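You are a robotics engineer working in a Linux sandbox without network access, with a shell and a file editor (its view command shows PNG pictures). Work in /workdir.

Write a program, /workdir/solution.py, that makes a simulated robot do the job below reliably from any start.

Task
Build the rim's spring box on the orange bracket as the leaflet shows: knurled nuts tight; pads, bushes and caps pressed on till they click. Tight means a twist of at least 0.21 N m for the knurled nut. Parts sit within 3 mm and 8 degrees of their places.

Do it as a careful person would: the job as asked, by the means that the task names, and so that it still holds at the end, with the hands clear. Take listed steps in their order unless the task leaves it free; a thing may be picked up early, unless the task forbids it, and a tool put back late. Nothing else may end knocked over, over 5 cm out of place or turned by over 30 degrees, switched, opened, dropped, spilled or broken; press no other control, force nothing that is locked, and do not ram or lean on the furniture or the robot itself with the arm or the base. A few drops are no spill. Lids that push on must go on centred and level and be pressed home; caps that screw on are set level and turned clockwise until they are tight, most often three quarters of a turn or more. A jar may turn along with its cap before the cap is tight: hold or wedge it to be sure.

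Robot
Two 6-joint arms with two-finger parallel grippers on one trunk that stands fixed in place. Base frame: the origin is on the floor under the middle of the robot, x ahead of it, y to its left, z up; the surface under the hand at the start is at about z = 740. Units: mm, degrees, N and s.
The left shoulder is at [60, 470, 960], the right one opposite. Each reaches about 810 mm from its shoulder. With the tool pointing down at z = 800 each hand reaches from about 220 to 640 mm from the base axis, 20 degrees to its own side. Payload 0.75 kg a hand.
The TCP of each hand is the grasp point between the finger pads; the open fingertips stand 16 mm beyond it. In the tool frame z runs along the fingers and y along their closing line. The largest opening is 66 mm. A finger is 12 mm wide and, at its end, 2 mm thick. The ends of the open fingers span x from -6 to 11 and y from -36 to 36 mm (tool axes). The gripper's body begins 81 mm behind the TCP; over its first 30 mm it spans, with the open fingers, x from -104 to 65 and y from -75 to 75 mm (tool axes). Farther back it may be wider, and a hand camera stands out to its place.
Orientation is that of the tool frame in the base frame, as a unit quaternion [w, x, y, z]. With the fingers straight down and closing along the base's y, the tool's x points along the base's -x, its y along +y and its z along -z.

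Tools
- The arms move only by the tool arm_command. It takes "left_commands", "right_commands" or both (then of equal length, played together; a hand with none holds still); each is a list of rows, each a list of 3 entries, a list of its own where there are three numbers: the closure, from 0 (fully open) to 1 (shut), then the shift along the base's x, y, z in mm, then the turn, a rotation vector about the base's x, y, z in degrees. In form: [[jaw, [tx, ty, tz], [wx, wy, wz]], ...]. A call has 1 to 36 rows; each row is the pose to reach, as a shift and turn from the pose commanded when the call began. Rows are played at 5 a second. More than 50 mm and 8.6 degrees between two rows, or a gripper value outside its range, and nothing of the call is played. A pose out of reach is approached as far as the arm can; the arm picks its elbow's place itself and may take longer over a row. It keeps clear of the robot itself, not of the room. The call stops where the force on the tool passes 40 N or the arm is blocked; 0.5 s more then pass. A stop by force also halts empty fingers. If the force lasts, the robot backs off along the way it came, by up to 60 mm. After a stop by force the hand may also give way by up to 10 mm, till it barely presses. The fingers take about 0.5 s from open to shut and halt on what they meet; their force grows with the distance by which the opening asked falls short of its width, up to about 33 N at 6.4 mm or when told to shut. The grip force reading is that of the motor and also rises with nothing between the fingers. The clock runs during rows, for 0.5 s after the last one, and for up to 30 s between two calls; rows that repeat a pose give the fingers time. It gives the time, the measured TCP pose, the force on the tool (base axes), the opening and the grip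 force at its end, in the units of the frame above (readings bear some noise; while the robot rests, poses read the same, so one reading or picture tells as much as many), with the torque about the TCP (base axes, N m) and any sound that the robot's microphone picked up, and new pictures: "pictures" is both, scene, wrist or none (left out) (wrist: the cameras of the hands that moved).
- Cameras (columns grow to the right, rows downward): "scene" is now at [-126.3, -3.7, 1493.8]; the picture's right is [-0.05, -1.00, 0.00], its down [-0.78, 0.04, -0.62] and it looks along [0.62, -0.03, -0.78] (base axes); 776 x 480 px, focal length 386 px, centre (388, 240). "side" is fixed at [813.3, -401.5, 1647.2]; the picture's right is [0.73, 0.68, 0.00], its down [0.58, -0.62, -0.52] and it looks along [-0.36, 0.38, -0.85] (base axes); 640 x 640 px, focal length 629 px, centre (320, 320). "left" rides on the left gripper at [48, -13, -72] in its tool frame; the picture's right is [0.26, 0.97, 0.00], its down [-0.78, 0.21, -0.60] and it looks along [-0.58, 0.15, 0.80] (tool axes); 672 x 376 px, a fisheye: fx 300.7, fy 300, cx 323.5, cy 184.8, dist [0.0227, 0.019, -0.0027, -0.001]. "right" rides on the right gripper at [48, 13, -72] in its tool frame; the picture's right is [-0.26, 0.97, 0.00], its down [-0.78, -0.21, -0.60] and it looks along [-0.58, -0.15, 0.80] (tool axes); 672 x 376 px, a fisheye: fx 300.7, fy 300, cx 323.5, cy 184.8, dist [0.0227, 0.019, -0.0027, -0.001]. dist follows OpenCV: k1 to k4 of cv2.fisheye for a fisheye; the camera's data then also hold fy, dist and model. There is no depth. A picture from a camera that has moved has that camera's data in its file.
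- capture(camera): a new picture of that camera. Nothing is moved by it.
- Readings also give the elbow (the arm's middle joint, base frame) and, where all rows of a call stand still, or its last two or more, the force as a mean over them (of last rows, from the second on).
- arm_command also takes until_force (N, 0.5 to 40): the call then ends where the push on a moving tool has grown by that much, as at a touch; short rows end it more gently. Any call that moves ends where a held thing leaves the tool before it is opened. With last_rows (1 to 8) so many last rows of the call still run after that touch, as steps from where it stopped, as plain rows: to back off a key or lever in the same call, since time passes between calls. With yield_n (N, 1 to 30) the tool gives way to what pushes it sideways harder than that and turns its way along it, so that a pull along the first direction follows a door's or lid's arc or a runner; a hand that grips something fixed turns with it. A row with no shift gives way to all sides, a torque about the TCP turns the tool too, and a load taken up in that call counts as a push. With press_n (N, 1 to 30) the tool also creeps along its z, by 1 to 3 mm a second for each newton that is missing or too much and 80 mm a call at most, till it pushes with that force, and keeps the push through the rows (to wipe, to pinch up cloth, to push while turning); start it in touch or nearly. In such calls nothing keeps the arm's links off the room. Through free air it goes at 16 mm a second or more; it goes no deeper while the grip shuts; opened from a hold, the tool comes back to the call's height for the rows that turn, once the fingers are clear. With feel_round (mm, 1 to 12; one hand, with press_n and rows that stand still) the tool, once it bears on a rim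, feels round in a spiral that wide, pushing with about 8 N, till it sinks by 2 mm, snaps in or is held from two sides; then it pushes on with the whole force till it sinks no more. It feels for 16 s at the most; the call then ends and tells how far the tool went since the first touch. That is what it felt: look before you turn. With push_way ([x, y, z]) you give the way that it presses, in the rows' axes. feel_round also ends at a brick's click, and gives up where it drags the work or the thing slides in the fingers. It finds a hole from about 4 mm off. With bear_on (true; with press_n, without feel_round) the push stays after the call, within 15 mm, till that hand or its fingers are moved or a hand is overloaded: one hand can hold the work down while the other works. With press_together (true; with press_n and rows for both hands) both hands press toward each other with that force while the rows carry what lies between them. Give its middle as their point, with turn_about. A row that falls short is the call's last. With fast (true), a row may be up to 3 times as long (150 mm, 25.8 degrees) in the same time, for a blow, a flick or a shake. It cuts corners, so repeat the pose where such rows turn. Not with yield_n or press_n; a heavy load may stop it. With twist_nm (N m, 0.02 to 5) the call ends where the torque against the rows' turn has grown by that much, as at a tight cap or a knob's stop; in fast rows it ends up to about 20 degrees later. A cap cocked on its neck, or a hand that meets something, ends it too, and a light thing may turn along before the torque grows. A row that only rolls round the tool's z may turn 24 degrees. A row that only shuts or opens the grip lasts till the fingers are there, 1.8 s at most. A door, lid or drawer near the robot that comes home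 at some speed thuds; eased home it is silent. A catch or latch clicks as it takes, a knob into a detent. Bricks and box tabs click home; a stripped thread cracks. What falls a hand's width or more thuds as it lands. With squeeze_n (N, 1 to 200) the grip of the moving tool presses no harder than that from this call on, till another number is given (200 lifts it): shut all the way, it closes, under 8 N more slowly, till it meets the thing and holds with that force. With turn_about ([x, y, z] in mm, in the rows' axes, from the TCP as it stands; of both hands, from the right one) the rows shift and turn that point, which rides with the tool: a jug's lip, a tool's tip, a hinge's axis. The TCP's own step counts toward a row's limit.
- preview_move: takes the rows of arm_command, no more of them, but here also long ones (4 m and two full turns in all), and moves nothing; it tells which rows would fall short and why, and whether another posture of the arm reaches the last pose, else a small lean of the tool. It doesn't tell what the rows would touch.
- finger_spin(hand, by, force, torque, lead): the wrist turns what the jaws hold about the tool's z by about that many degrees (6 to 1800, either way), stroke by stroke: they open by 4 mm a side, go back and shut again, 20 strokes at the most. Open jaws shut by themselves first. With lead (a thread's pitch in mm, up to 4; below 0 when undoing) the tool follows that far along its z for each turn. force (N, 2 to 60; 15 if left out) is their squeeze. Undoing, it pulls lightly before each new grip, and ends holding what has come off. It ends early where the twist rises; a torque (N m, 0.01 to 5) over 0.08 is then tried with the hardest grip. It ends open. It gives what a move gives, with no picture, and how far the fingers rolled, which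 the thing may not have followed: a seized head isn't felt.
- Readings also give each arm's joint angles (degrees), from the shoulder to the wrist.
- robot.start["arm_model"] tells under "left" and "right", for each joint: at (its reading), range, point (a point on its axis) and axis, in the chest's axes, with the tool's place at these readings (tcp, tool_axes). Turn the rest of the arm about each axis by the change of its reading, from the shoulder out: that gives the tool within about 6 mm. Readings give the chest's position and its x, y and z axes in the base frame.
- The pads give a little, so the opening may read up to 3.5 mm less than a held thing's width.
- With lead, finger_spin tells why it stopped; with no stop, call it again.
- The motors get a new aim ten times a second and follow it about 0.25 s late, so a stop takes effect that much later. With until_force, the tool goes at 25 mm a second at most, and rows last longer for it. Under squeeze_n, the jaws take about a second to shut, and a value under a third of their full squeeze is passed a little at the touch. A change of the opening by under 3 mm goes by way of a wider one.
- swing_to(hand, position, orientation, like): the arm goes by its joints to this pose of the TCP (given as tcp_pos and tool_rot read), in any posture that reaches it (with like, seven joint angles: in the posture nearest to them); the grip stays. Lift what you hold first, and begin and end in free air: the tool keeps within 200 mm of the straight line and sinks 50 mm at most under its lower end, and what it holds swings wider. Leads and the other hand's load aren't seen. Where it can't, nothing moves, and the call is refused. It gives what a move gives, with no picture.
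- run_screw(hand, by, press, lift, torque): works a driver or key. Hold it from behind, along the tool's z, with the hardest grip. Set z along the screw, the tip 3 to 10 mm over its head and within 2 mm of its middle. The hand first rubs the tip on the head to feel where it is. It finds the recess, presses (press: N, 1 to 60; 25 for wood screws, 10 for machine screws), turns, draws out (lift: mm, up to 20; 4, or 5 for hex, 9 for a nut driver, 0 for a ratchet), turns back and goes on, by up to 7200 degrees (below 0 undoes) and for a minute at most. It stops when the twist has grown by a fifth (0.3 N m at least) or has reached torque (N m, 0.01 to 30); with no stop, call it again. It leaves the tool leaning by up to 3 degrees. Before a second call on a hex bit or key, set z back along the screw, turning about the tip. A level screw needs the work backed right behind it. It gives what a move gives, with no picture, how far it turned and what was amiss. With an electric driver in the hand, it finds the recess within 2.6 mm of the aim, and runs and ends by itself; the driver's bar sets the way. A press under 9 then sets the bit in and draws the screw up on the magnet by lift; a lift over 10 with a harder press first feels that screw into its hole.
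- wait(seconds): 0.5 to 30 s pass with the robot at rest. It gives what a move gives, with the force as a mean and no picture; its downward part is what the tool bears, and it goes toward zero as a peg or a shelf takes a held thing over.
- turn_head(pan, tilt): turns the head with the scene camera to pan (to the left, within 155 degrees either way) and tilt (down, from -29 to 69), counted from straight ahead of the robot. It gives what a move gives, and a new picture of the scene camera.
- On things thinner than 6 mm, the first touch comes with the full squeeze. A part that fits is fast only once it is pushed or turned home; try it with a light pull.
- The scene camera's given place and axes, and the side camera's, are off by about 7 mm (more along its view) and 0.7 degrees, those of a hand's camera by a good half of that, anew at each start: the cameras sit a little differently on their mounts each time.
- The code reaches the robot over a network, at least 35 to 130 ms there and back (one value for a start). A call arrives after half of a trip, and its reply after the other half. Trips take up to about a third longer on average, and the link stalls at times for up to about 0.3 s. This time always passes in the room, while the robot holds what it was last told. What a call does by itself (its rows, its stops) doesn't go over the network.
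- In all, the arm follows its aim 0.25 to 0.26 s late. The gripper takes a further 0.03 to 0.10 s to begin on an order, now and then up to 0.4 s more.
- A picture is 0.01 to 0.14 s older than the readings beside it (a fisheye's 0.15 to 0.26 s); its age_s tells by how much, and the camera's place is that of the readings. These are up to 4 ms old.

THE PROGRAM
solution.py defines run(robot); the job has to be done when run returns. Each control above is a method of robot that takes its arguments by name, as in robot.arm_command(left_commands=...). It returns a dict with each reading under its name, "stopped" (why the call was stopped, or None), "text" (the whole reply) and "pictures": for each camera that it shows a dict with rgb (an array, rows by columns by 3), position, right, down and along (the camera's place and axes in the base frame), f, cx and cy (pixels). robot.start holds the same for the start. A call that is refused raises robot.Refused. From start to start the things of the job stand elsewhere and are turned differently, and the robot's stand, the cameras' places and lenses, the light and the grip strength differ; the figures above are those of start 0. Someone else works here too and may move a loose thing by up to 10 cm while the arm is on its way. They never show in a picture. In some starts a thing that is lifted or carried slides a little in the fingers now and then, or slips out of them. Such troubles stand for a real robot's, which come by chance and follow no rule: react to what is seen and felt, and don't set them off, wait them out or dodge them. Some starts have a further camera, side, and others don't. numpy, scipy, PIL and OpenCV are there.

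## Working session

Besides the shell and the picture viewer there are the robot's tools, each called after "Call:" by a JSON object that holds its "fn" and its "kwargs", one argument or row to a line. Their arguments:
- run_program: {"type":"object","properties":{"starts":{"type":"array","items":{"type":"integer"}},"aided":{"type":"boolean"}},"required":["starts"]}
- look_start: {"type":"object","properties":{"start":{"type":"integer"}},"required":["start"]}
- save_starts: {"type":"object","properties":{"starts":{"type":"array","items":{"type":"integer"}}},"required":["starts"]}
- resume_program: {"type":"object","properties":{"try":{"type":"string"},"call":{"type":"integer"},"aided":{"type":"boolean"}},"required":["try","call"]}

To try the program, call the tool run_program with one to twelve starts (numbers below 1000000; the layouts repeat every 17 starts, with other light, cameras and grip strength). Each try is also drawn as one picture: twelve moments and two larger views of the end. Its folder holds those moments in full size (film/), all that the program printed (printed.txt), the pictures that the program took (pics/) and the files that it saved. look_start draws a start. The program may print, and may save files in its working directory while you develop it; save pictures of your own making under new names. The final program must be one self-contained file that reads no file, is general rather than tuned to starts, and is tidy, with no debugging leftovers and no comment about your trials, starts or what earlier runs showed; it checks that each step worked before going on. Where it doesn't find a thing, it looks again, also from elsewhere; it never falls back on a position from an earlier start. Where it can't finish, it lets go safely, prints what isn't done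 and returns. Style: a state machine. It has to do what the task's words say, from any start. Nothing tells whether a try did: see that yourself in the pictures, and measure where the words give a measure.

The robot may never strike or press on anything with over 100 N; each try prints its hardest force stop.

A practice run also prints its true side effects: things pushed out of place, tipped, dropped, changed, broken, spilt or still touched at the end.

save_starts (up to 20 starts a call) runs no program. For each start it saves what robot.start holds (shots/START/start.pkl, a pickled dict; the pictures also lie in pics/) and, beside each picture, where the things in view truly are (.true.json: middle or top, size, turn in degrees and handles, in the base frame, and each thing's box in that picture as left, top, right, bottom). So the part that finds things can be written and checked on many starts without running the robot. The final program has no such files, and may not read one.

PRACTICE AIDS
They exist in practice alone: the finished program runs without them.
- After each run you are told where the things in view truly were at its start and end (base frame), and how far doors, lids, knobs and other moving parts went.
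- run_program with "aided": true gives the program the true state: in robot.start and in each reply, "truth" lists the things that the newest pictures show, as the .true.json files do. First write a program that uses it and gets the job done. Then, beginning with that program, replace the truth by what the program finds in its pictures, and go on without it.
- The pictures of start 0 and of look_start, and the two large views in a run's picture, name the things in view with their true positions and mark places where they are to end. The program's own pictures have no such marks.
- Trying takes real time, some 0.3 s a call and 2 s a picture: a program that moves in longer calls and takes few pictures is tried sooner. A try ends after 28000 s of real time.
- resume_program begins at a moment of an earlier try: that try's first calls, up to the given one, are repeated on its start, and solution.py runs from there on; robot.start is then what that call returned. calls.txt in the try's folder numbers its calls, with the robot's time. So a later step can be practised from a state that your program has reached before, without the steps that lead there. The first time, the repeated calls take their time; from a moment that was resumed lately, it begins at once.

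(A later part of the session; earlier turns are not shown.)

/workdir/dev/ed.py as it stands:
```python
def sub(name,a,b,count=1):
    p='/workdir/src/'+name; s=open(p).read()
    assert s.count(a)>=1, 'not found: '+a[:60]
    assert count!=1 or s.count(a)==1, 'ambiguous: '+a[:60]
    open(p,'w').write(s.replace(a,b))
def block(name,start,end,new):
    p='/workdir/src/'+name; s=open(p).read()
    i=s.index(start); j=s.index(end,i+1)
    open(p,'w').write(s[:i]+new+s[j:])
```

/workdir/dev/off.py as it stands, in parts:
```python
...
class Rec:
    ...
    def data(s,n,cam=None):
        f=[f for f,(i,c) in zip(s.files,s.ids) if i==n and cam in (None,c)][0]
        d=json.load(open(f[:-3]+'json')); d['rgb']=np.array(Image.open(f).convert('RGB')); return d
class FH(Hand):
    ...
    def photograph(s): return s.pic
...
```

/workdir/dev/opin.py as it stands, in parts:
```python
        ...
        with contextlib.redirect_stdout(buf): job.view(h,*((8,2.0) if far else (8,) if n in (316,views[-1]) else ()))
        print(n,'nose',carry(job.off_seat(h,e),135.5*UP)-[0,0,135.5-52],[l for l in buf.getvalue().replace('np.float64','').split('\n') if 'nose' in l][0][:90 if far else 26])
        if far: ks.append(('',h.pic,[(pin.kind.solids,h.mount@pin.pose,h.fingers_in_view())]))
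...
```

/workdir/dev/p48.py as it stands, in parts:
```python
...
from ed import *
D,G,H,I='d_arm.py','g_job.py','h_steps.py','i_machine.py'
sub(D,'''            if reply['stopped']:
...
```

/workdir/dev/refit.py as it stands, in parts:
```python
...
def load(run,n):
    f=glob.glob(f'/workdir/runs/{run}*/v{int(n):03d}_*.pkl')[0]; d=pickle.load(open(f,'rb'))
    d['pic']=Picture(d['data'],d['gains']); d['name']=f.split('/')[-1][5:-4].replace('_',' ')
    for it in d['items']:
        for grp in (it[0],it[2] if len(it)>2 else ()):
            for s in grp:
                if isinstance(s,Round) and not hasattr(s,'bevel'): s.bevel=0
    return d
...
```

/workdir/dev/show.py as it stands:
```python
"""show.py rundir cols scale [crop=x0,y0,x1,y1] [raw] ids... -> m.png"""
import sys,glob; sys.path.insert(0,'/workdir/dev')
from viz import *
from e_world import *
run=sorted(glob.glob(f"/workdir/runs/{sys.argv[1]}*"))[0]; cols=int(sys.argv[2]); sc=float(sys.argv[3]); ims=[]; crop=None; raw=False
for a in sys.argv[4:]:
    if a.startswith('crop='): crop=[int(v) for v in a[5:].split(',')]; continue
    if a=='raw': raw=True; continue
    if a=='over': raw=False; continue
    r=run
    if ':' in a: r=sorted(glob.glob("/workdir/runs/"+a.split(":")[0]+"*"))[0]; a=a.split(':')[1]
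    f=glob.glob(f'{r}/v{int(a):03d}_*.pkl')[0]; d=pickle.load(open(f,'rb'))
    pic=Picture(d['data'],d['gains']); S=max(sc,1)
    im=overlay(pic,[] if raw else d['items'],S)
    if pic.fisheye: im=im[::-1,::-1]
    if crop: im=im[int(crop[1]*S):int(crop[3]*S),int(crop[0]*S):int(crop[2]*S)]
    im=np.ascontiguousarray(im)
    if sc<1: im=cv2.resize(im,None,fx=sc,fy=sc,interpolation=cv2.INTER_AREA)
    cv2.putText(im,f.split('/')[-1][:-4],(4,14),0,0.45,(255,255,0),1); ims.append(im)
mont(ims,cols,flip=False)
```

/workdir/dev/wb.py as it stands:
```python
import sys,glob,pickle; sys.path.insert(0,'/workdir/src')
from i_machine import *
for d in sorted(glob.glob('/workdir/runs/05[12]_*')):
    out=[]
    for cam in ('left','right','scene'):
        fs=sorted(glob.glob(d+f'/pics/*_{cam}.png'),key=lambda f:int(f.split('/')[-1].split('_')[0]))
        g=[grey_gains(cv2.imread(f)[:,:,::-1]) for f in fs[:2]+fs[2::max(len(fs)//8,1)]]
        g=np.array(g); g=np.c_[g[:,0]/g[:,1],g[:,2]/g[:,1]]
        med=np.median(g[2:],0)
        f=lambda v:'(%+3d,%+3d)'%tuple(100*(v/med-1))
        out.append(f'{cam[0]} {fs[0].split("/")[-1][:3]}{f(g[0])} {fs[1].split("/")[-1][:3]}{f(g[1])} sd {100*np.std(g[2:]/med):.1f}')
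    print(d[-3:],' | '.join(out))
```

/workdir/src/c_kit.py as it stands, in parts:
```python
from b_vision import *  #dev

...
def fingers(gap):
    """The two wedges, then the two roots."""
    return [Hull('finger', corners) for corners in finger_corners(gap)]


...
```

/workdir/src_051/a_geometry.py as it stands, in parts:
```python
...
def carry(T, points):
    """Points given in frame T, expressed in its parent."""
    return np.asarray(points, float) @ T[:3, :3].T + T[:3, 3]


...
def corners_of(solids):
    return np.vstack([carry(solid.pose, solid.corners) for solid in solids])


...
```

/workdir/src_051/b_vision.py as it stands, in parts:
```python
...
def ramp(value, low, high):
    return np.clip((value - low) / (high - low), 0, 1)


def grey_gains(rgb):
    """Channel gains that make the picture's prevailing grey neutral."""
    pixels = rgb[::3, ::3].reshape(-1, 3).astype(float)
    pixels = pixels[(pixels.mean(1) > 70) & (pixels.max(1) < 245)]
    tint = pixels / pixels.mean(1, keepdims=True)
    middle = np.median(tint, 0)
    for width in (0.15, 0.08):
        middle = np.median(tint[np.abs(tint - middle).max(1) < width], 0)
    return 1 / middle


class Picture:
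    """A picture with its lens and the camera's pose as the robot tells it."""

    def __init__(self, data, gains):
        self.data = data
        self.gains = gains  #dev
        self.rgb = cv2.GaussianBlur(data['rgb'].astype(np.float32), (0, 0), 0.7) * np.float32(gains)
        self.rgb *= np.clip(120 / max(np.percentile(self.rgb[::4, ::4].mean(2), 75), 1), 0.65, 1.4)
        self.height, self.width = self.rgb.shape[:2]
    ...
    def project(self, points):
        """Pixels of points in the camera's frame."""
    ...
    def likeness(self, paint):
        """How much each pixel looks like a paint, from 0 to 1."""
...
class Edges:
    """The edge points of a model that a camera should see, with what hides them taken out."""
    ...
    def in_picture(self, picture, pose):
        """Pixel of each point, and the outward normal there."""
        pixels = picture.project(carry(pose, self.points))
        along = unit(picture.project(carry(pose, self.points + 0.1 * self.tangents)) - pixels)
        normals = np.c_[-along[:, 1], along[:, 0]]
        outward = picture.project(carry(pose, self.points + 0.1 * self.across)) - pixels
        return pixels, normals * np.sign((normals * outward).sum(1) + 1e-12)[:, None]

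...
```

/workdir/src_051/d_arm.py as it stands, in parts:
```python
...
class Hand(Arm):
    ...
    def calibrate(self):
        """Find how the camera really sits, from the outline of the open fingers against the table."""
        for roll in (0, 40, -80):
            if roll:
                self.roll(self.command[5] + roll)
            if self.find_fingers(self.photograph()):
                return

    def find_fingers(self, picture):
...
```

```bash
cd /workdir/dev; cat ed.py | head -30; python3 - <<'EOF'
from ed import *
block('b_vision','def grey_gains','class Picture','''def grey_gains(rgb):
    """Channel gains that make the picture's prevailing grey neutral."""
    pixels = cv2.blur(np.float32(rgb), (5, 5))[::3, ::3].reshape(-1, 3) + 1
    pixels = pixels[(pixels.mean(1) > 70) & (pixels.max(1) < 245)]
    tint = pixels / pixels.mean(1, keepdims=True)
    counts, marks, _ = np.histogram2d(tint[:, 0], tint[:, 2], 40, [(0.8, 1.2)] * 2)
    peak = marks[list(np.unravel_index(np.argmax(cv2.GaussianBlur(counts, (0, 0), 1)), counts.shape))] + 0.005
    grey = tint[np.abs(tint[:, ::2] - peak).max(1) < 0.05]
    return 1 / np.median(grey, 0) if len(grey) else np.ones(3)


''')
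sub('d_arm','''        for roll in (0, 40, -80):
            if roll:
                self.roll(self.command[5] + roll)
''','''        self.gains = grey_gains(self.photograph().data['rgb'])
        for roll in (0, 40, -80):
            if roll:
                self.roll(self.command[5] + roll)
''')
EOF
cd ..; grep -n "def grey_gains" -A13 src/b_vision.py; sed -i 's/fs\[2::max(len(fs)\/\/8,1)\]/fs[2::max(len(fs)\/\/14,1)]/' dev/wb.py; python3 dev/wb.py | awk '{print $1,$3,$4,$5,$6,$8,"|",$11,$12,$13,$14,$16}' | column -c 200
python3 - <<'EOF'
import sys,glob; sys.path.insert(0,'/workdir/src')
from i_machine import *
g=np.array([grey_gains(cv2.imread(f)[:,:,::-1]) for f in glob.glob('/workdir/shots/*/pics/*.png')+glob.glob('/workdir/runs/05*/pics/00[45]*.png')])
print(len(g),g.min(0).round(3).tolist(),g.max(0).round(3).tolist())
EOF
```

```text
def sub(name,a,b,count=1):
    p='/workdir/src/'+name; s=open(p).read()
    assert s.count(a)>=1, 'not found: '+a[:60]
    assert count!=1 or s.count(a)==1, 'ambiguous: '+a[:60]
    open(p,'w').write(s.replace(a,b))
def block(name,start,end,new):
    p='/workdir/src/'+name; s=open(p).read()
    i=s.index(start); j=s.index(end,i+1)
    open(p,'w').write(s[:i]+new+s[j:])
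11:def grey_gains(rgb):
12-    """Channel gains that make the picture's prevailing grey neutral."""
13-    pixels = rgb[::3, ::3].reshape(-1, 3).astype(float)
14-    pixels = pixels[(pixels.mean(1) > 70) & (pixels.max(1) < 245)]
15-    tint = pixels / pixels.mean(1, keepdims=True)
16-    middle = np.median(tint, 0)
17-    for width in (0.15, 0.08):
18-        middle = np.median(tint[np.abs(tint - middle).max(1) < width], 0)
19-    return 1 / middle
20-
21-
22-class Picture:
23-    """A picture with its lens and the camera's pose as the robot tells it."""
24-
112 [0.909, 0.978, 0.905] [1.123, 1.017, 1.096]Traceback (most recent call last):
  File "<stdin>", line 2, in <module>
  File "/workdir/dev/ed.py", line 7, in block
    p='/workdir/src/'+name; s=open(p).read()
                              ~~~~^^^
FileNotFoundError: [Errno 2] No such file or directory: '/workdir/src/b_vision'
bash: column: command not found
numpy/_core/fromnumeric.py:3860: RuntimeWarning: Mean of empty slice.
  return _methods._mean(a, axis=axis, dtype=dtype,
numpy/_core/_methods.py:136: RuntimeWarning: invalid value encountered in divide
  ret = um.true_divide(
Traceback (most recent call last):
  File "/workdir/dev/wb.py", line 11, in <module>
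    out.append(f'{cam[0]} {fs[0].split("/")[-1][:3]}{f(g[0])} {fs[1].split("/")[-1][:3]}{f(g[1])} sd {100*np.std(g[2:]/med):.1f}')
                                                     ~^^^^^^
  File "/workdir/dev/wb.py", line 10, in <lambda>
    f=lambda v:'(%+3d,%+3d)'%tuple(100*(v/med-1))
               ~~~~~~~~~~~~~^~~~~~~~~~~~~~~~~~~~~
ValueError: cannot convert float NaN to integer
```

```bash
cd /workdir/dev; python3 - <<'EOF'
from ed import *
block('b_vision.py','def grey_gains','class Picture','''def grey_gains(rgb):
    """Channel gains that make the picture's prevailing grey neutral."""
    pixels = cv2.blur(np.float32(rgb), (5, 5))[::3, ::3].reshape(-1, 3)
    pixels = pixels[(pixels.mean(1) > 70) & (pixels.max(1) < 245)]
    tint = pixels / pixels.mean(1, keepdims=True)
    counts, marks, _ = np.histogram2d(tint[:, 0], tint[:, 2], 32, [(0.84, 1.16)] * 2)
    peak = marks[list(np.unravel_index(np.argmax(cv2.GaussianBlur(counts, (0, 0), 1)), counts.shape))] + 0.005
    grey = tint[np.abs(tint[:, ::2] - peak).max(1) < 0.05]
    return 1 / np.median(grey, 0) if len(grey) else np.ones(3)


''')
sub('d_arm.py','''            if self.find_fingers(self.photograph()):
''','''            data = self.photograph().data
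            self.gains = grey_gains(data['rgb'])
            if self.find_fingers(Picture(data, self.gains)):
''')
sub('d_arm.py','"""Find how the camera really sits, from the outline of the open fingers against the table."""','"""Find the camera\'s colour cast from the table, and how it really sits from the outline of the open fingers."""')
EOF
cd ..; python3 dev/wb.py | tr -d ' ' | cut -c1-90 | paste - -
```

```text
212l000(+0,+0)004(+0,+0)sd0.3|r000(+0,+0)005(+0,+0)sd0.2|s000(+0,+0)006(+0,+0)sd0.0	213l000(+0,+0)004(+0,+0)sd0.3|r000(+0,+0)005(+0,+0)sd1.7|s000(+0,+0)006(+0,+0)sd0.1
214l000(+0,+0)004(+0,+0)sd0.6|r000(+0,+0)005(+0,+0)sd0.1|s000(+0,+0)006(+0,+0)sd0.0	215l000(+0,+0)004(+0,+0)sd0.3|r000(+0,+0)005(+0,+0)sd0.2|s000(+0,+0)006(+0,+0)sd0.1
216l000(+0,+0)004(+0,+0)sd0.3|r000(+0,+0)005(+0,+0)sd0.3|s000(+0,+0)006(+0,+0)sd0.0	217l000(+0,+0)004(+0,+0)sd0.4|r000(+0,+0)005(+0,+0)sd0.2|s000(+0,+0)006(+0,+0)sd0.0
218l000(+0,+0)004(+0,+0)sd0.4|r000(+0,+0)005(+0,+0)sd0.5|s000(+0,+0)006(+0,+0)sd0.0	219l000(+0,+0)004(+0,+0)sd0.4|r000(+0,+0)005(+0,+0)sd0.2|s000(+0,+0)006(+0,+0)sd0.0
220l000(+0,+0)004(+0,+0)sd0.3|r000(+0,+0)005(+0,+0)sd0.4|s000(+0,+0)006(+0,+0)sd0.0	221l000(+0,+0)004(+0,+0)sd0.4|r000(+0,+0)005(+0,+0)sd0.5|s000(+0,+0)006(+0,+0)sd0.0
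222l000(+0,+0)004(+0,+0)sd0.4|r000(+0,+0)005(+0,+0)sd0.2|s000(+0,+0)006(+0,+0)sd0.0	223l000(+0,+0)004(+0,+0)sd0.4|r000(+0,+0)005(+0,+0)sd0.4|s000(+0,+0)006(+0,+0)sd0.0
300l000(+0,+0)004(+0,+0)sd0.3|r000(+0,+0)005(+0,+0)sd0.4|s000(+0,+0)006(+0,+0)sd0.0	301l000(+0,+0)004(+0,+0)sd0.6|r000(+0,+0)005(+0,+0)sd0.8|s000(+0,+0)006(+0,+0)sd0.0
302l000(+0,+0)004(+0,+0)sd0.4|r000(-6,+12)005(+0,+0)sd0.4|s000(+0,+0)006(+0,+0)sd0.0	
numpy/_core/fromnumeric.py:3860: RuntimeWarning: Mean of empty slice.
  return _methods._mean(a, axis=axis, dtype=dtype,
numpy/_core/_methods.py:136: RuntimeWarning: invalid value encountered in divide
  ret = um.true_divide(
Traceback (most recent call last):
  File "/workdir/dev/wb.py", line 11, in <module>
    out.append(f'{cam[0]} {fs[0].split("/")[-1][:3]}{f(g[0])} {fs[1].split("/")[-1][:3]}{f(g[1])} sd {100*np.std(g[2:]/med):.1f}')
                                                     ~^^^^^^
  File "/workdir/dev/wb.py", line 10, in <lambda>
    f=lambda v:'(%+3d,%+3d)'%tuple(100*(v/med-1))
               ~~~~~~~~~~~~~^~~~~~~~~~~~~~~~~~~~~
ValueError: cannot convert float NaN to integer
```

```bash
cd /workdir; sed -i 's/med=np.median(g\[2:\],0)/med=np.median(g[1:],0)/; s/np.std(g\[2:\]/np.std(g[1:]/; s/05\[12\]/052/' dev/wb.py; python3 dev/wb.py | tr -d ' ' | cut -c1-70 | paste - -; python3 -c "
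import cv2,numpy as np
R='/workdir/runs/052_start'
fs=[R+'302/pics/000_right.png',R+'302/pics/005_right.png',R+'308/pics/000_left.png',R+'308/pics/004_left.png']
cv2.imwrite('m.png',np.hstack([cv2.resize(cv2.imread(f),None,fx=.5,fy=.5) for f in fs]))"
```

```text
300l000(+0,+0)004(+0,+0)sd0.3|r000(+0,+0)005(+0,+0)sd0.4|s000(+0,+0)00	301l000(+0,+0)004(+0,+0)sd0.5|r000(+0,+0)005(+0,+0)sd0.8|s000(+0,+0)00
302l000(+0,+0)004(+0,+0)sd0.4|r000(-6,+12)005(+0,+0)sd0.4|s000(+0,+0)0	303l000(+0,+0)004(+0,+0)sd0.0|r000(+0,+0)005(+0,+0)sd0.2|s000(+0,+0)00
304l000(+0,+0)004(+0,+0)sd0.4|r000(+0,+0)005(+0,+0)sd0.2|s000(+0,+0)00	305l000(+0,+0)004(+0,+0)sd0.4|r000(+0,+0)005(+0,+0)sd0.1|s000(+0,+0)00
306l000(+0,+0)004(+0,+0)sd0.2|r000(+0,+0)005(+0,+0)sd0.2|s000(+0,+0)00	307l000(+0,+0)004(+0,+0)sd0.5|r000(+0,+0)005(+0,+0)sd0.2|s000(+0,+0)00
308l000(+0,+0)004(+0,+0)sd0.3|r000(+0,+0)005(+0,+0)sd0.2|s000(+0,+0)00	309l000(+0,+0)004(+0,+0)sd0.5|r000(+0,+0)005(+0,+0)sd0.3|s000(+0,+0)00
```

View /workdir/m.png

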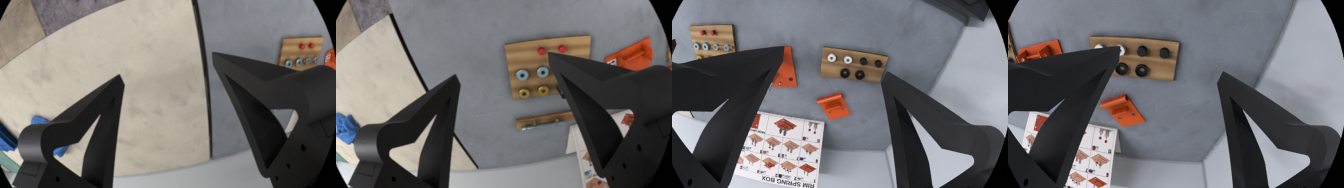

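```bash
cd /workdir/dev; python3 - <<'EOF'
from ed import *
sub('b_vision.py','''    """Channel gains that make the picture's prevailing grey neutral."""
    pixels = cv2.blur(np.float32(rgb), (5, 5))[::3, ::3].reshape(-1, 3)''','''    """Channel gains that make the grey which prevails in the middle of a picture neutral."""
    pixels = cv2.blur(np.float32(rgb), (5, 5))[::2, 200:-200:2].reshape(-1, 3)''')
EOF
cd ..; python3 dev/wb.py | tr -d ' ' | cut -c1-90 | grep -v "004(+0,+0).*005(+0,+0).*s000(+0,+0)"; cat > dev/lk.py <<'EOF'
import sys,glob,pickle; sys.path.insert(0,'/workdir/src')
from i_machine import *
tiles=[]
for a in sys.argv[1:]:
    run,n,paint=a.split(':')
    k=pickle.load(open(glob.glob(f'/workdir/runs/*{run}/v{int(n):03d}_*.pkl')[0],'rb')); p=Picture(k['data'],k['gains'])
    if k['items']:
        it=k['items'][0]; c=p.project(carry(it[1],corners_of(it[0]).mean(0))).astype(int)
    else: c=np.array([368,235])
    x0,y0=np.clip(c-60,0,[p.width-120,p.height-120])
    im=np.clip(p.rgb,0,255).astype(np.uint8); lk=np.dstack([p.likeness(paint)*255]*3).astype(np.uint8)
    t=[cv2.resize(q[y0:y0+120,x0:x0+120],None,fx=2.5,fy=2.5) for q in (im,lk)]
    for it in k['items'][:1]:
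        e=Edges(p,it[0],it[1],it[2] if len(it)>2 else (),1.0); px,_=e.in_picture(p,it[1])
        for q,b in zip(px,e.bold): cv2.circle(t[0],tuple(((q-[x0,y0]+.5)*2.5).astype(int)),1,(0,255,0) if b else (0,200,255),-1)
    tiles.append(np.vstack(t))
    col=p.rgb[c[1]-24:c[1]+25:6,c[0]]; tt=col.sum(1)+20
    print(a,[(int(v/3),round(float(w),2),round(float(y),2)) for v,w,y in zip(tt,(col[:,0]-col[:,1])/tt,(col[:,1]-col[:,2])/tt)])
cv2.imwrite('/workdir/m.png',np.hstack(tiles)[:,:,::-1])
EOF
W=120 ./L 052_start309 "#288" "play|settle" | sed -n 1,22p | grep -E "part|sight"| cut -c1-110; python3 dev/lk.py 308:215:brass 308:224:brass 308:250:brass 309:179:red 309:193:red
```

```text
300l000(+0,+0)004(+1,+0)sd0.5|r000(+0,+0)005(+0,+0)sd0.5|s000(+0,+0)006(+0,+0)sd0.1
301l000(+1,+0)004(+1,+0)sd0.5|r000(+0,+0)005(+0,+0)sd1.0|s000(+0,+0)006(+0,+0)sd0.0
302l000(+0,+0)004(+1,+0)sd0.4|r000(-5,+12)005(+0,+0)sd1.5|s000(+0,+0)006(+0,+0)sd0.1
304l000(+0,+0)004(+0,+0)sd0.6|r000(+0,+0)005(+0,+0)sd0.2|s000(+0,-1)006(+0,+0)sd0.0
305l000(+0,+0)004(+0,+0)sd0.6|r000(+0,+0)005(+0,+0)sd0.2|s000(+0,+1)006(+0,+0)sd0.0
306l000(+0,+0)004(+1,+0)sd0.6|r000(+0,+0)005(+0,+0)sd0.5|s000(+0,-1)006(+0,+0)sd0.0
309l000(+1,+0)004(+1,+0)sd1.2|r000(+0,+0)005(+0,+0)sd3.2|s000(+0,+0)006(+0,+0)sd0.0
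290 sight bracket [-8.7 -2.7 -0.5 -0.5 -0.5 0.3] share 0.86 385 v180_bracket
292 sight bracket [-0.3 1.3 -2.6 0.7 0.4 0.3] share 0.8 331 v181_bracket
292 part [-1.2 2. -0. 0. 0. 0.1] share 0.34 cover 0.39 21 v182_part
292 part [1. 7.3 -0. -0. -0. 15.4] share 0.28 cover 0.38 23 v183_part
292 part [4.8 2. -0. 0. 0. 0.3] share 0.34 cover 0.39 21 v184_part
292 part [-5.1 -2.4 0. 0. 0. -0.4] share 0.24 cover 0.38 20 v185_part
292 part [-1.2 -4. -0. 0. 0. 0.1] share 0.34 cover 0.39 21 v186_part
292 part [4.8 8. -0. 0. 0. 0.2] share 0.34 cover 0.39 21 v187_part
292 part [-5. 7.4 -0. -0. -0. 15.2] share 0.27 cover 0.38 22 v188_part
292 part [4.8 -4. -0. 0. 0. 0.2] share 0.34 cover 0.39 21 v189_part
292 part [-7. -3.9 -0. -0. -0. 1.4] share 0.31 cover 0.39 20 v190_part
292 part [-0.2 0.1 -0. 0.9 0.6 0.] share 0.33 cover 0.39 20 v191_part
308:215:brass [(94, -0.0, -0.01), (89, -0.0, -0.0), (89, -0.01, 0.0), (93, -0.01, -0.0), (92, -0.01, 0.0), (90, -0.0, -0.0), (89, -0.0, 0.0), (90, -0.01, 0.0), (90, -0.01, 0.0)]
308:224:brass [(134, 0.01, 0.0), (219, 0.02, 0.08), (228, 0.01, 0.05), (222, 0.02, 0.08), (211, 0.02, 0.12), (170, 0.05, 0.13), (60, 0.04, 0.09), (29, 0.07, 0.18), (35, 0.01, 0.04)]
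308:250:brass [(129, -0.0, -0.01), (127, 0.01, 0.0), (188, 0.05, 0.14), (186, 0.05, 0.14), (180, 0.05, 0.15), (165, 0.06, 0.15), (149, 0.06, 0.16), (111, 0.07, 0.16), (39, 0.04, 0.09)]
309:179:red [(90, 0.15, 0.05), (85, 0.21, 0.06), (82, 0.18, 0.03), (95, 0.24, 0.01), (99, 0.29, 0.0), (101, 0.3, 0.01), (89, 0.31, 0.02), (97, 0.33, 0.12), (126, 0.04, 0.01)]
309:193:red [(87, -0.0, -0.01), (82, 0.3, 0.1), (77, 0.31, 0.11), (66, 0.4, 0.04), (44, 0.49, 0.11), (75, 0.34, 0.13), (75, 0.32, 0.11), (70, 0.33, 0.11), (50, 0.37, 0.12)]
```

View /workdir/m.png

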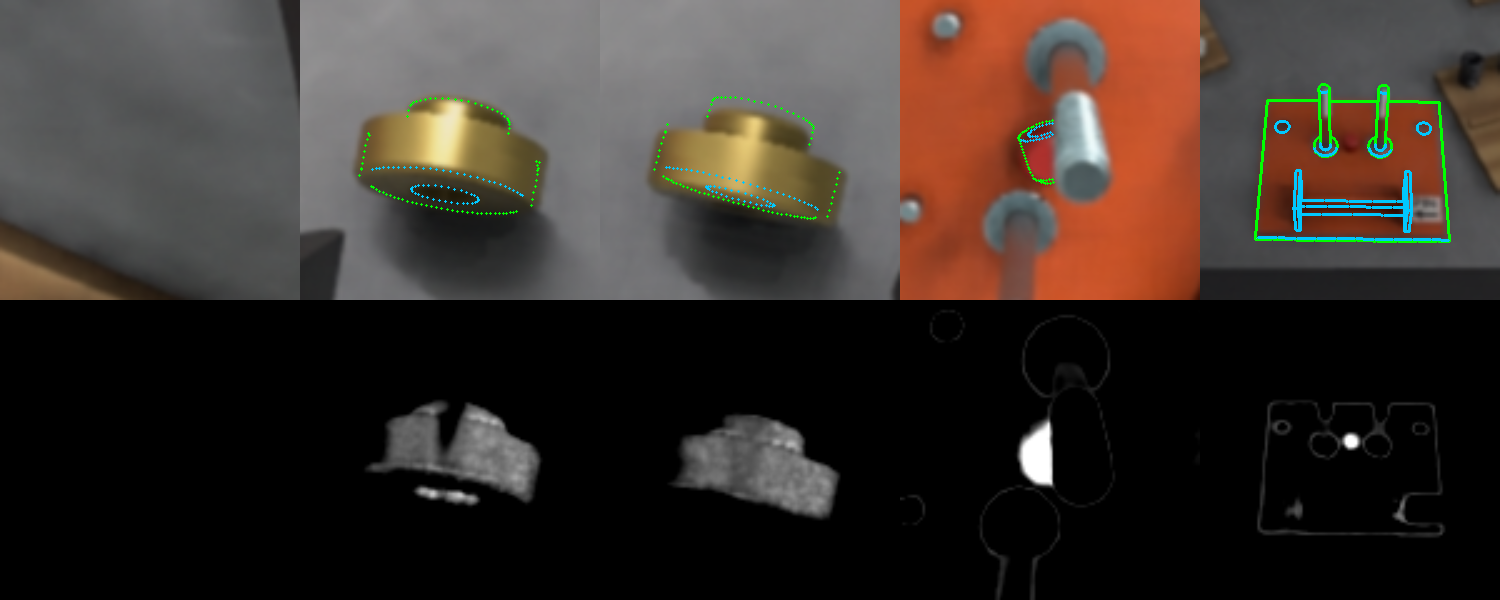

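```bash
cd /workdir; W=170 ./L 052_start306 "FORCED DROP thread" "survey|sight| part " | sed 's/np.float64//g' | sed -n 12,200p | grep -E "regrasp|SAID|TROUBLE|^53[2-5]|^55[1-2]|^57[0-2]" | cut -c1-200; ls runs/052_start306 | grep trouble | tail -4; sed -n '534p;552p;572p' runs/052_start306/calls.txt | cut -c1-300
```

```text
532 play 8 cmd [44.9 28.8 83.5 -0. 66.7 -0.3] q [45. 29.7 83.7 0. 66.5 -0.1] sag [-0.1 0. -0.4 0.1 0.5 -0.1] 489 [1.5, 0.9, -3.7]
533 play 15 cmd [19.3 0.4 100.9 -0. 78.9 19.4] q [20.3 1. 99.7 -0.5 78.9 20.1] sag [-0.1 0.1 0.3 0.1 -0.1 -0.1] 434 [5.6, 2.6, -0.2]
533 regrasp right hold 225 tip 1 [386.5 -178.8 8.] [-0.9 0.5 0.] total 158.25116038449212 rest 116.03211709909476
534 SAID stopped in row 26 (right hand): the force on the tool passed its limit at 40 N (the readings are from after the stop); the commanded pose is now the measured one
534 play 26 cmd [63.6 53. 72.4 -43.2 75.8 125.8] q [63.5 51.9 70.5 -44.4 80. 122.] sag [-0.9 0.4 0.6 0.1 -0.2 -0.8] 527 [1.1, 6.2, 3.9]
534 TROUBLE the right arm was stopped in row 26 (right hand): the force on the tool passed its limit at 40 N (the readings are from after the stop); the commanded pose is
534 ==== RECOVER thread cap
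535 play 3 cmd [22.7 -7.1 110.2 -2.9 75.8 22.9] q [22.3 -7.6 109.9 -2.1 76.3 22.4] sag [0.3 0.6 0.2 -0.8 -0.6 0.5] 395 [2.4, -1.2, 2.1]
549 regrasp right hold 225 tip 1 [386.5 -178.8 8.] [-0.9 0.5 0.] total 157.68885717660936 rest 115.99635742626444
552 SAID stopped in row 9 (right hand): the force on the tool passed its limit at 43 N (the readings are from after the stop); the commanded pose is now the measured one
552 play 9 cmd [63.1 52.8 76.3 -44.8 71. 126.6] q [63.9 48.9 75.5 -45.7 72.3 123.2] sag [0.2 -0.6 1.4 -0.7 -2.1 -1.] 513 [-2.2, -4.0, 1.5]
552 TROUBLE the right arm was stopped in row 9 (right hand): the force on the tool passed its limit at 43 N (the readings are from after the stop); the commanded pose is 
552 ==== RECOVER thread cap
567 regrasp left hold 225 tip 1 [330. 317.5 8.] [0. 1. 0.] total 158.79658869151376 rest 118.06216736324143
570 play 10 cmd [67.5 61.6 57.3 -48.6 38.6 79.4] q [67.7 57.1 59.4 -51.3 37.1 78.3] sag [0.3 0.6 0.2 -0.8 -0.6 0.5] 553 [-10.6, 20.1, 31.0]
572 SAID stopped in row 10 (left hand): the force on the tool passed its limit at 40 N (the readings are from after the stop); the commanded pose is now the measured one
572 play 12 cmd [66.2 67.3 49.2 -46.1 39.4 75.4] q [67.5 60.3 53.1 -50. 37.6 75.] sag [0.3 0.6 0.2 -0.8 -0.6 0.5] 566 [-10.3, 18.4, 28.5]
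572 TROUBLE the left arm was stopped in row 10 (left hand): the force on the tool passed its limit at 40 N (the readings are from after the stop); the commanded pose is n
572 ==== RECOVER thread cap
572 GAVE UP thread cap TRUE [415.0,-115.0,747.0]T180
v261_trouble_right.pkl
v293_trouble_right.pkl
v302_trouble_right.pkl
v334_trouble_right.pkl
534 901.0 s arm_command
552 942.3 s arm_command
572 986.1 s arm_command
```

```bash
cd /workdir; ls runs/052_start306 | sed -n '/v29[0-4]/p;/v30[0-3]/p;/v33[0-5]/p' | tr '\n' ' '; grep -n "def gripper_points" -B2 -A22 src/c_kit.py; grep -n "^ROOM" -A6 src/c_kit.py;  python3 dev/show.py 052_start306 2 0.8 raw 293 302 333 294; ls runs/052_start306/film
```

```text
v290_right_tray.pkl v291_part.pkl v292_bracket.pkl v293_trouble_right.pkl v294_bracket.pkl v300_bracket.pkl v301_hunt.pkl v302_trouble_right.pkl v303_survey.pkl v330_part.pkl v331_part.pkl v332_part.pkl v333_part.pkl v334_trouble_right.pkl v335_survey.pkl 33-
34-@lru_cache
35:def gripper_points(side, gap):
36-    """Points all over the gripper, to check what it would touch."""
37-    def lattice(*spans):
38-        axes = [np.linspace(a, b, 2 + int((b - a) / 9)) for a, b in spans]
39-        return np.stack(np.meshgrid(*axes), -1).reshape(-1, 3)
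40-
41-    lens = -14 if side == 'left' else 14
42-    points = [lattice((-30, 30), (-75, 75), (-81, -81)), lattice((-104, -30), (-23, 23), (-81, -81)),
43-              lattice((38, 66), (lens - 13, lens + 13), (-80, -67))]
44-    for corners in finger_corners(gap):
45-        first, second = np.triu_indices(len(corners), 1)
46-        points += [corners] + [corners[first] * t + corners[second] * (1 - t) for t in (0.25, 0.5, 0.75)]
47-    return np.vstack(points)
48-
49-
50-def pointing(roll, lean=0.0):
51-    """Tool axes: fingers down, leaning the way that the camera looks, then turned about the vertical."""
52-    return rot(z=roll) @ rot(y=180 - lean)
53-
54-
55-def tool_at(place, R, point=TIP):
56-    """The tool's pose that has one of its points, by default the middle of the fingertips, at a place."""
57-    return frame(np.asarray(place, float) - R @ point, R)
15:ROOM = [box('table', (170, 1200), (-900, 900), (TABLE_Z - 50, TABLE_Z)),
16-        box('table', (-200, 192), (-700, 700), (TABLE_Z, TABLE_Z + 84))]
17-HAND_BULK = box('finger', (-120, 90), (-100, 100), (-300, 40))
18-
19-
20-def finger_corners(gap):
21-    """Corners of each finger's wedge and of its root, in the tool's frame."""
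00_0s.png
01_65s.png
02_140s.png
03_261s.png
04_381s.png
05_498s.png
06_651s.png
07_771s.png
08_876s.png
09_914s.png
10_1000s.png
11_1004s.png
```

View /workdir/m.png

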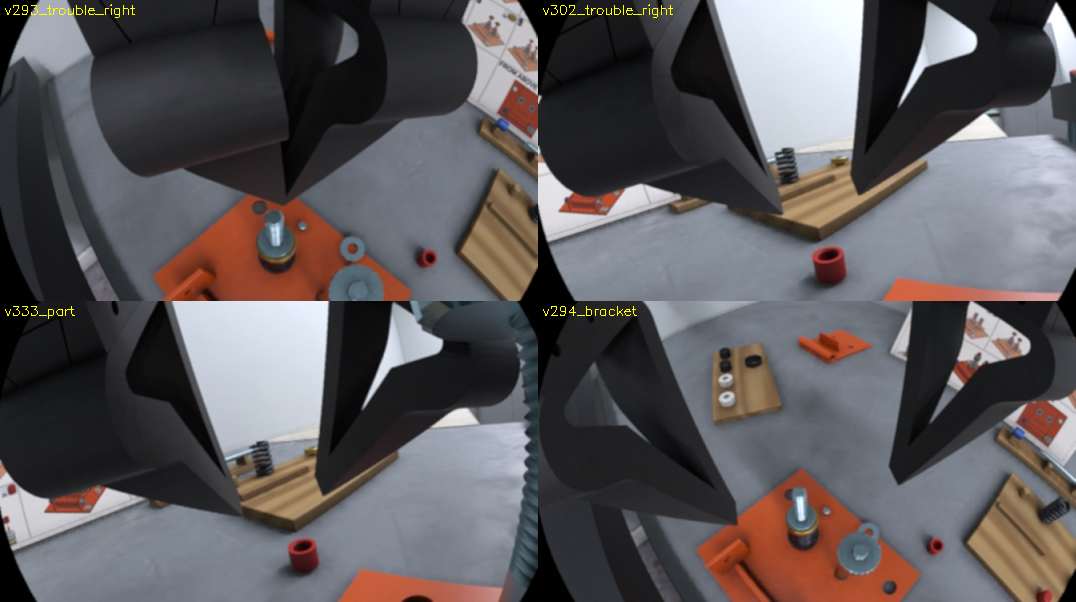

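```bash
cd /workdir; cat > dev/wh.py <<'EOF'
import sys,glob,pickle; sys.path.insert(0,'/workdir/src')
from i_machine import *
tiles=[]
for a in sys.argv[1:]:
    run,n=a.split(':')
    k=pickle.load(open(glob.glob(f'/workdir/runs/*{run}/v{int(n):03d}_*.pkl')[0],'rb')); p=Picture(k['data'],k['gains'])
    r,g,b=np.moveaxis(p.rgb,-1,0); t=r+g+b+20; w=(r-g)/t; y=(g-b)/t
    m=(t>200)&(np.abs(w)+np.abs(y)<0.04)
    s=w+y; s=s-np.median(s[m])
    im=np.vstack([np.clip(p.rgb,0,255),np.dstack([ramp(s,-0.01,0.05)*255]*3)]).astype(np.uint8)[:,130:-130]
    tiles.append(cv2.resize(im,None,fx=.7,fy=.7,interpolation=cv2.INTER_AREA))
cv2.imwrite('/workdir/m.png',np.hstack(tiles)[:,:,::-1])
EOF
python3 dev/wh.py 307:220 307:279 307:284 307:215 308:215
```

```text
(no output)
```

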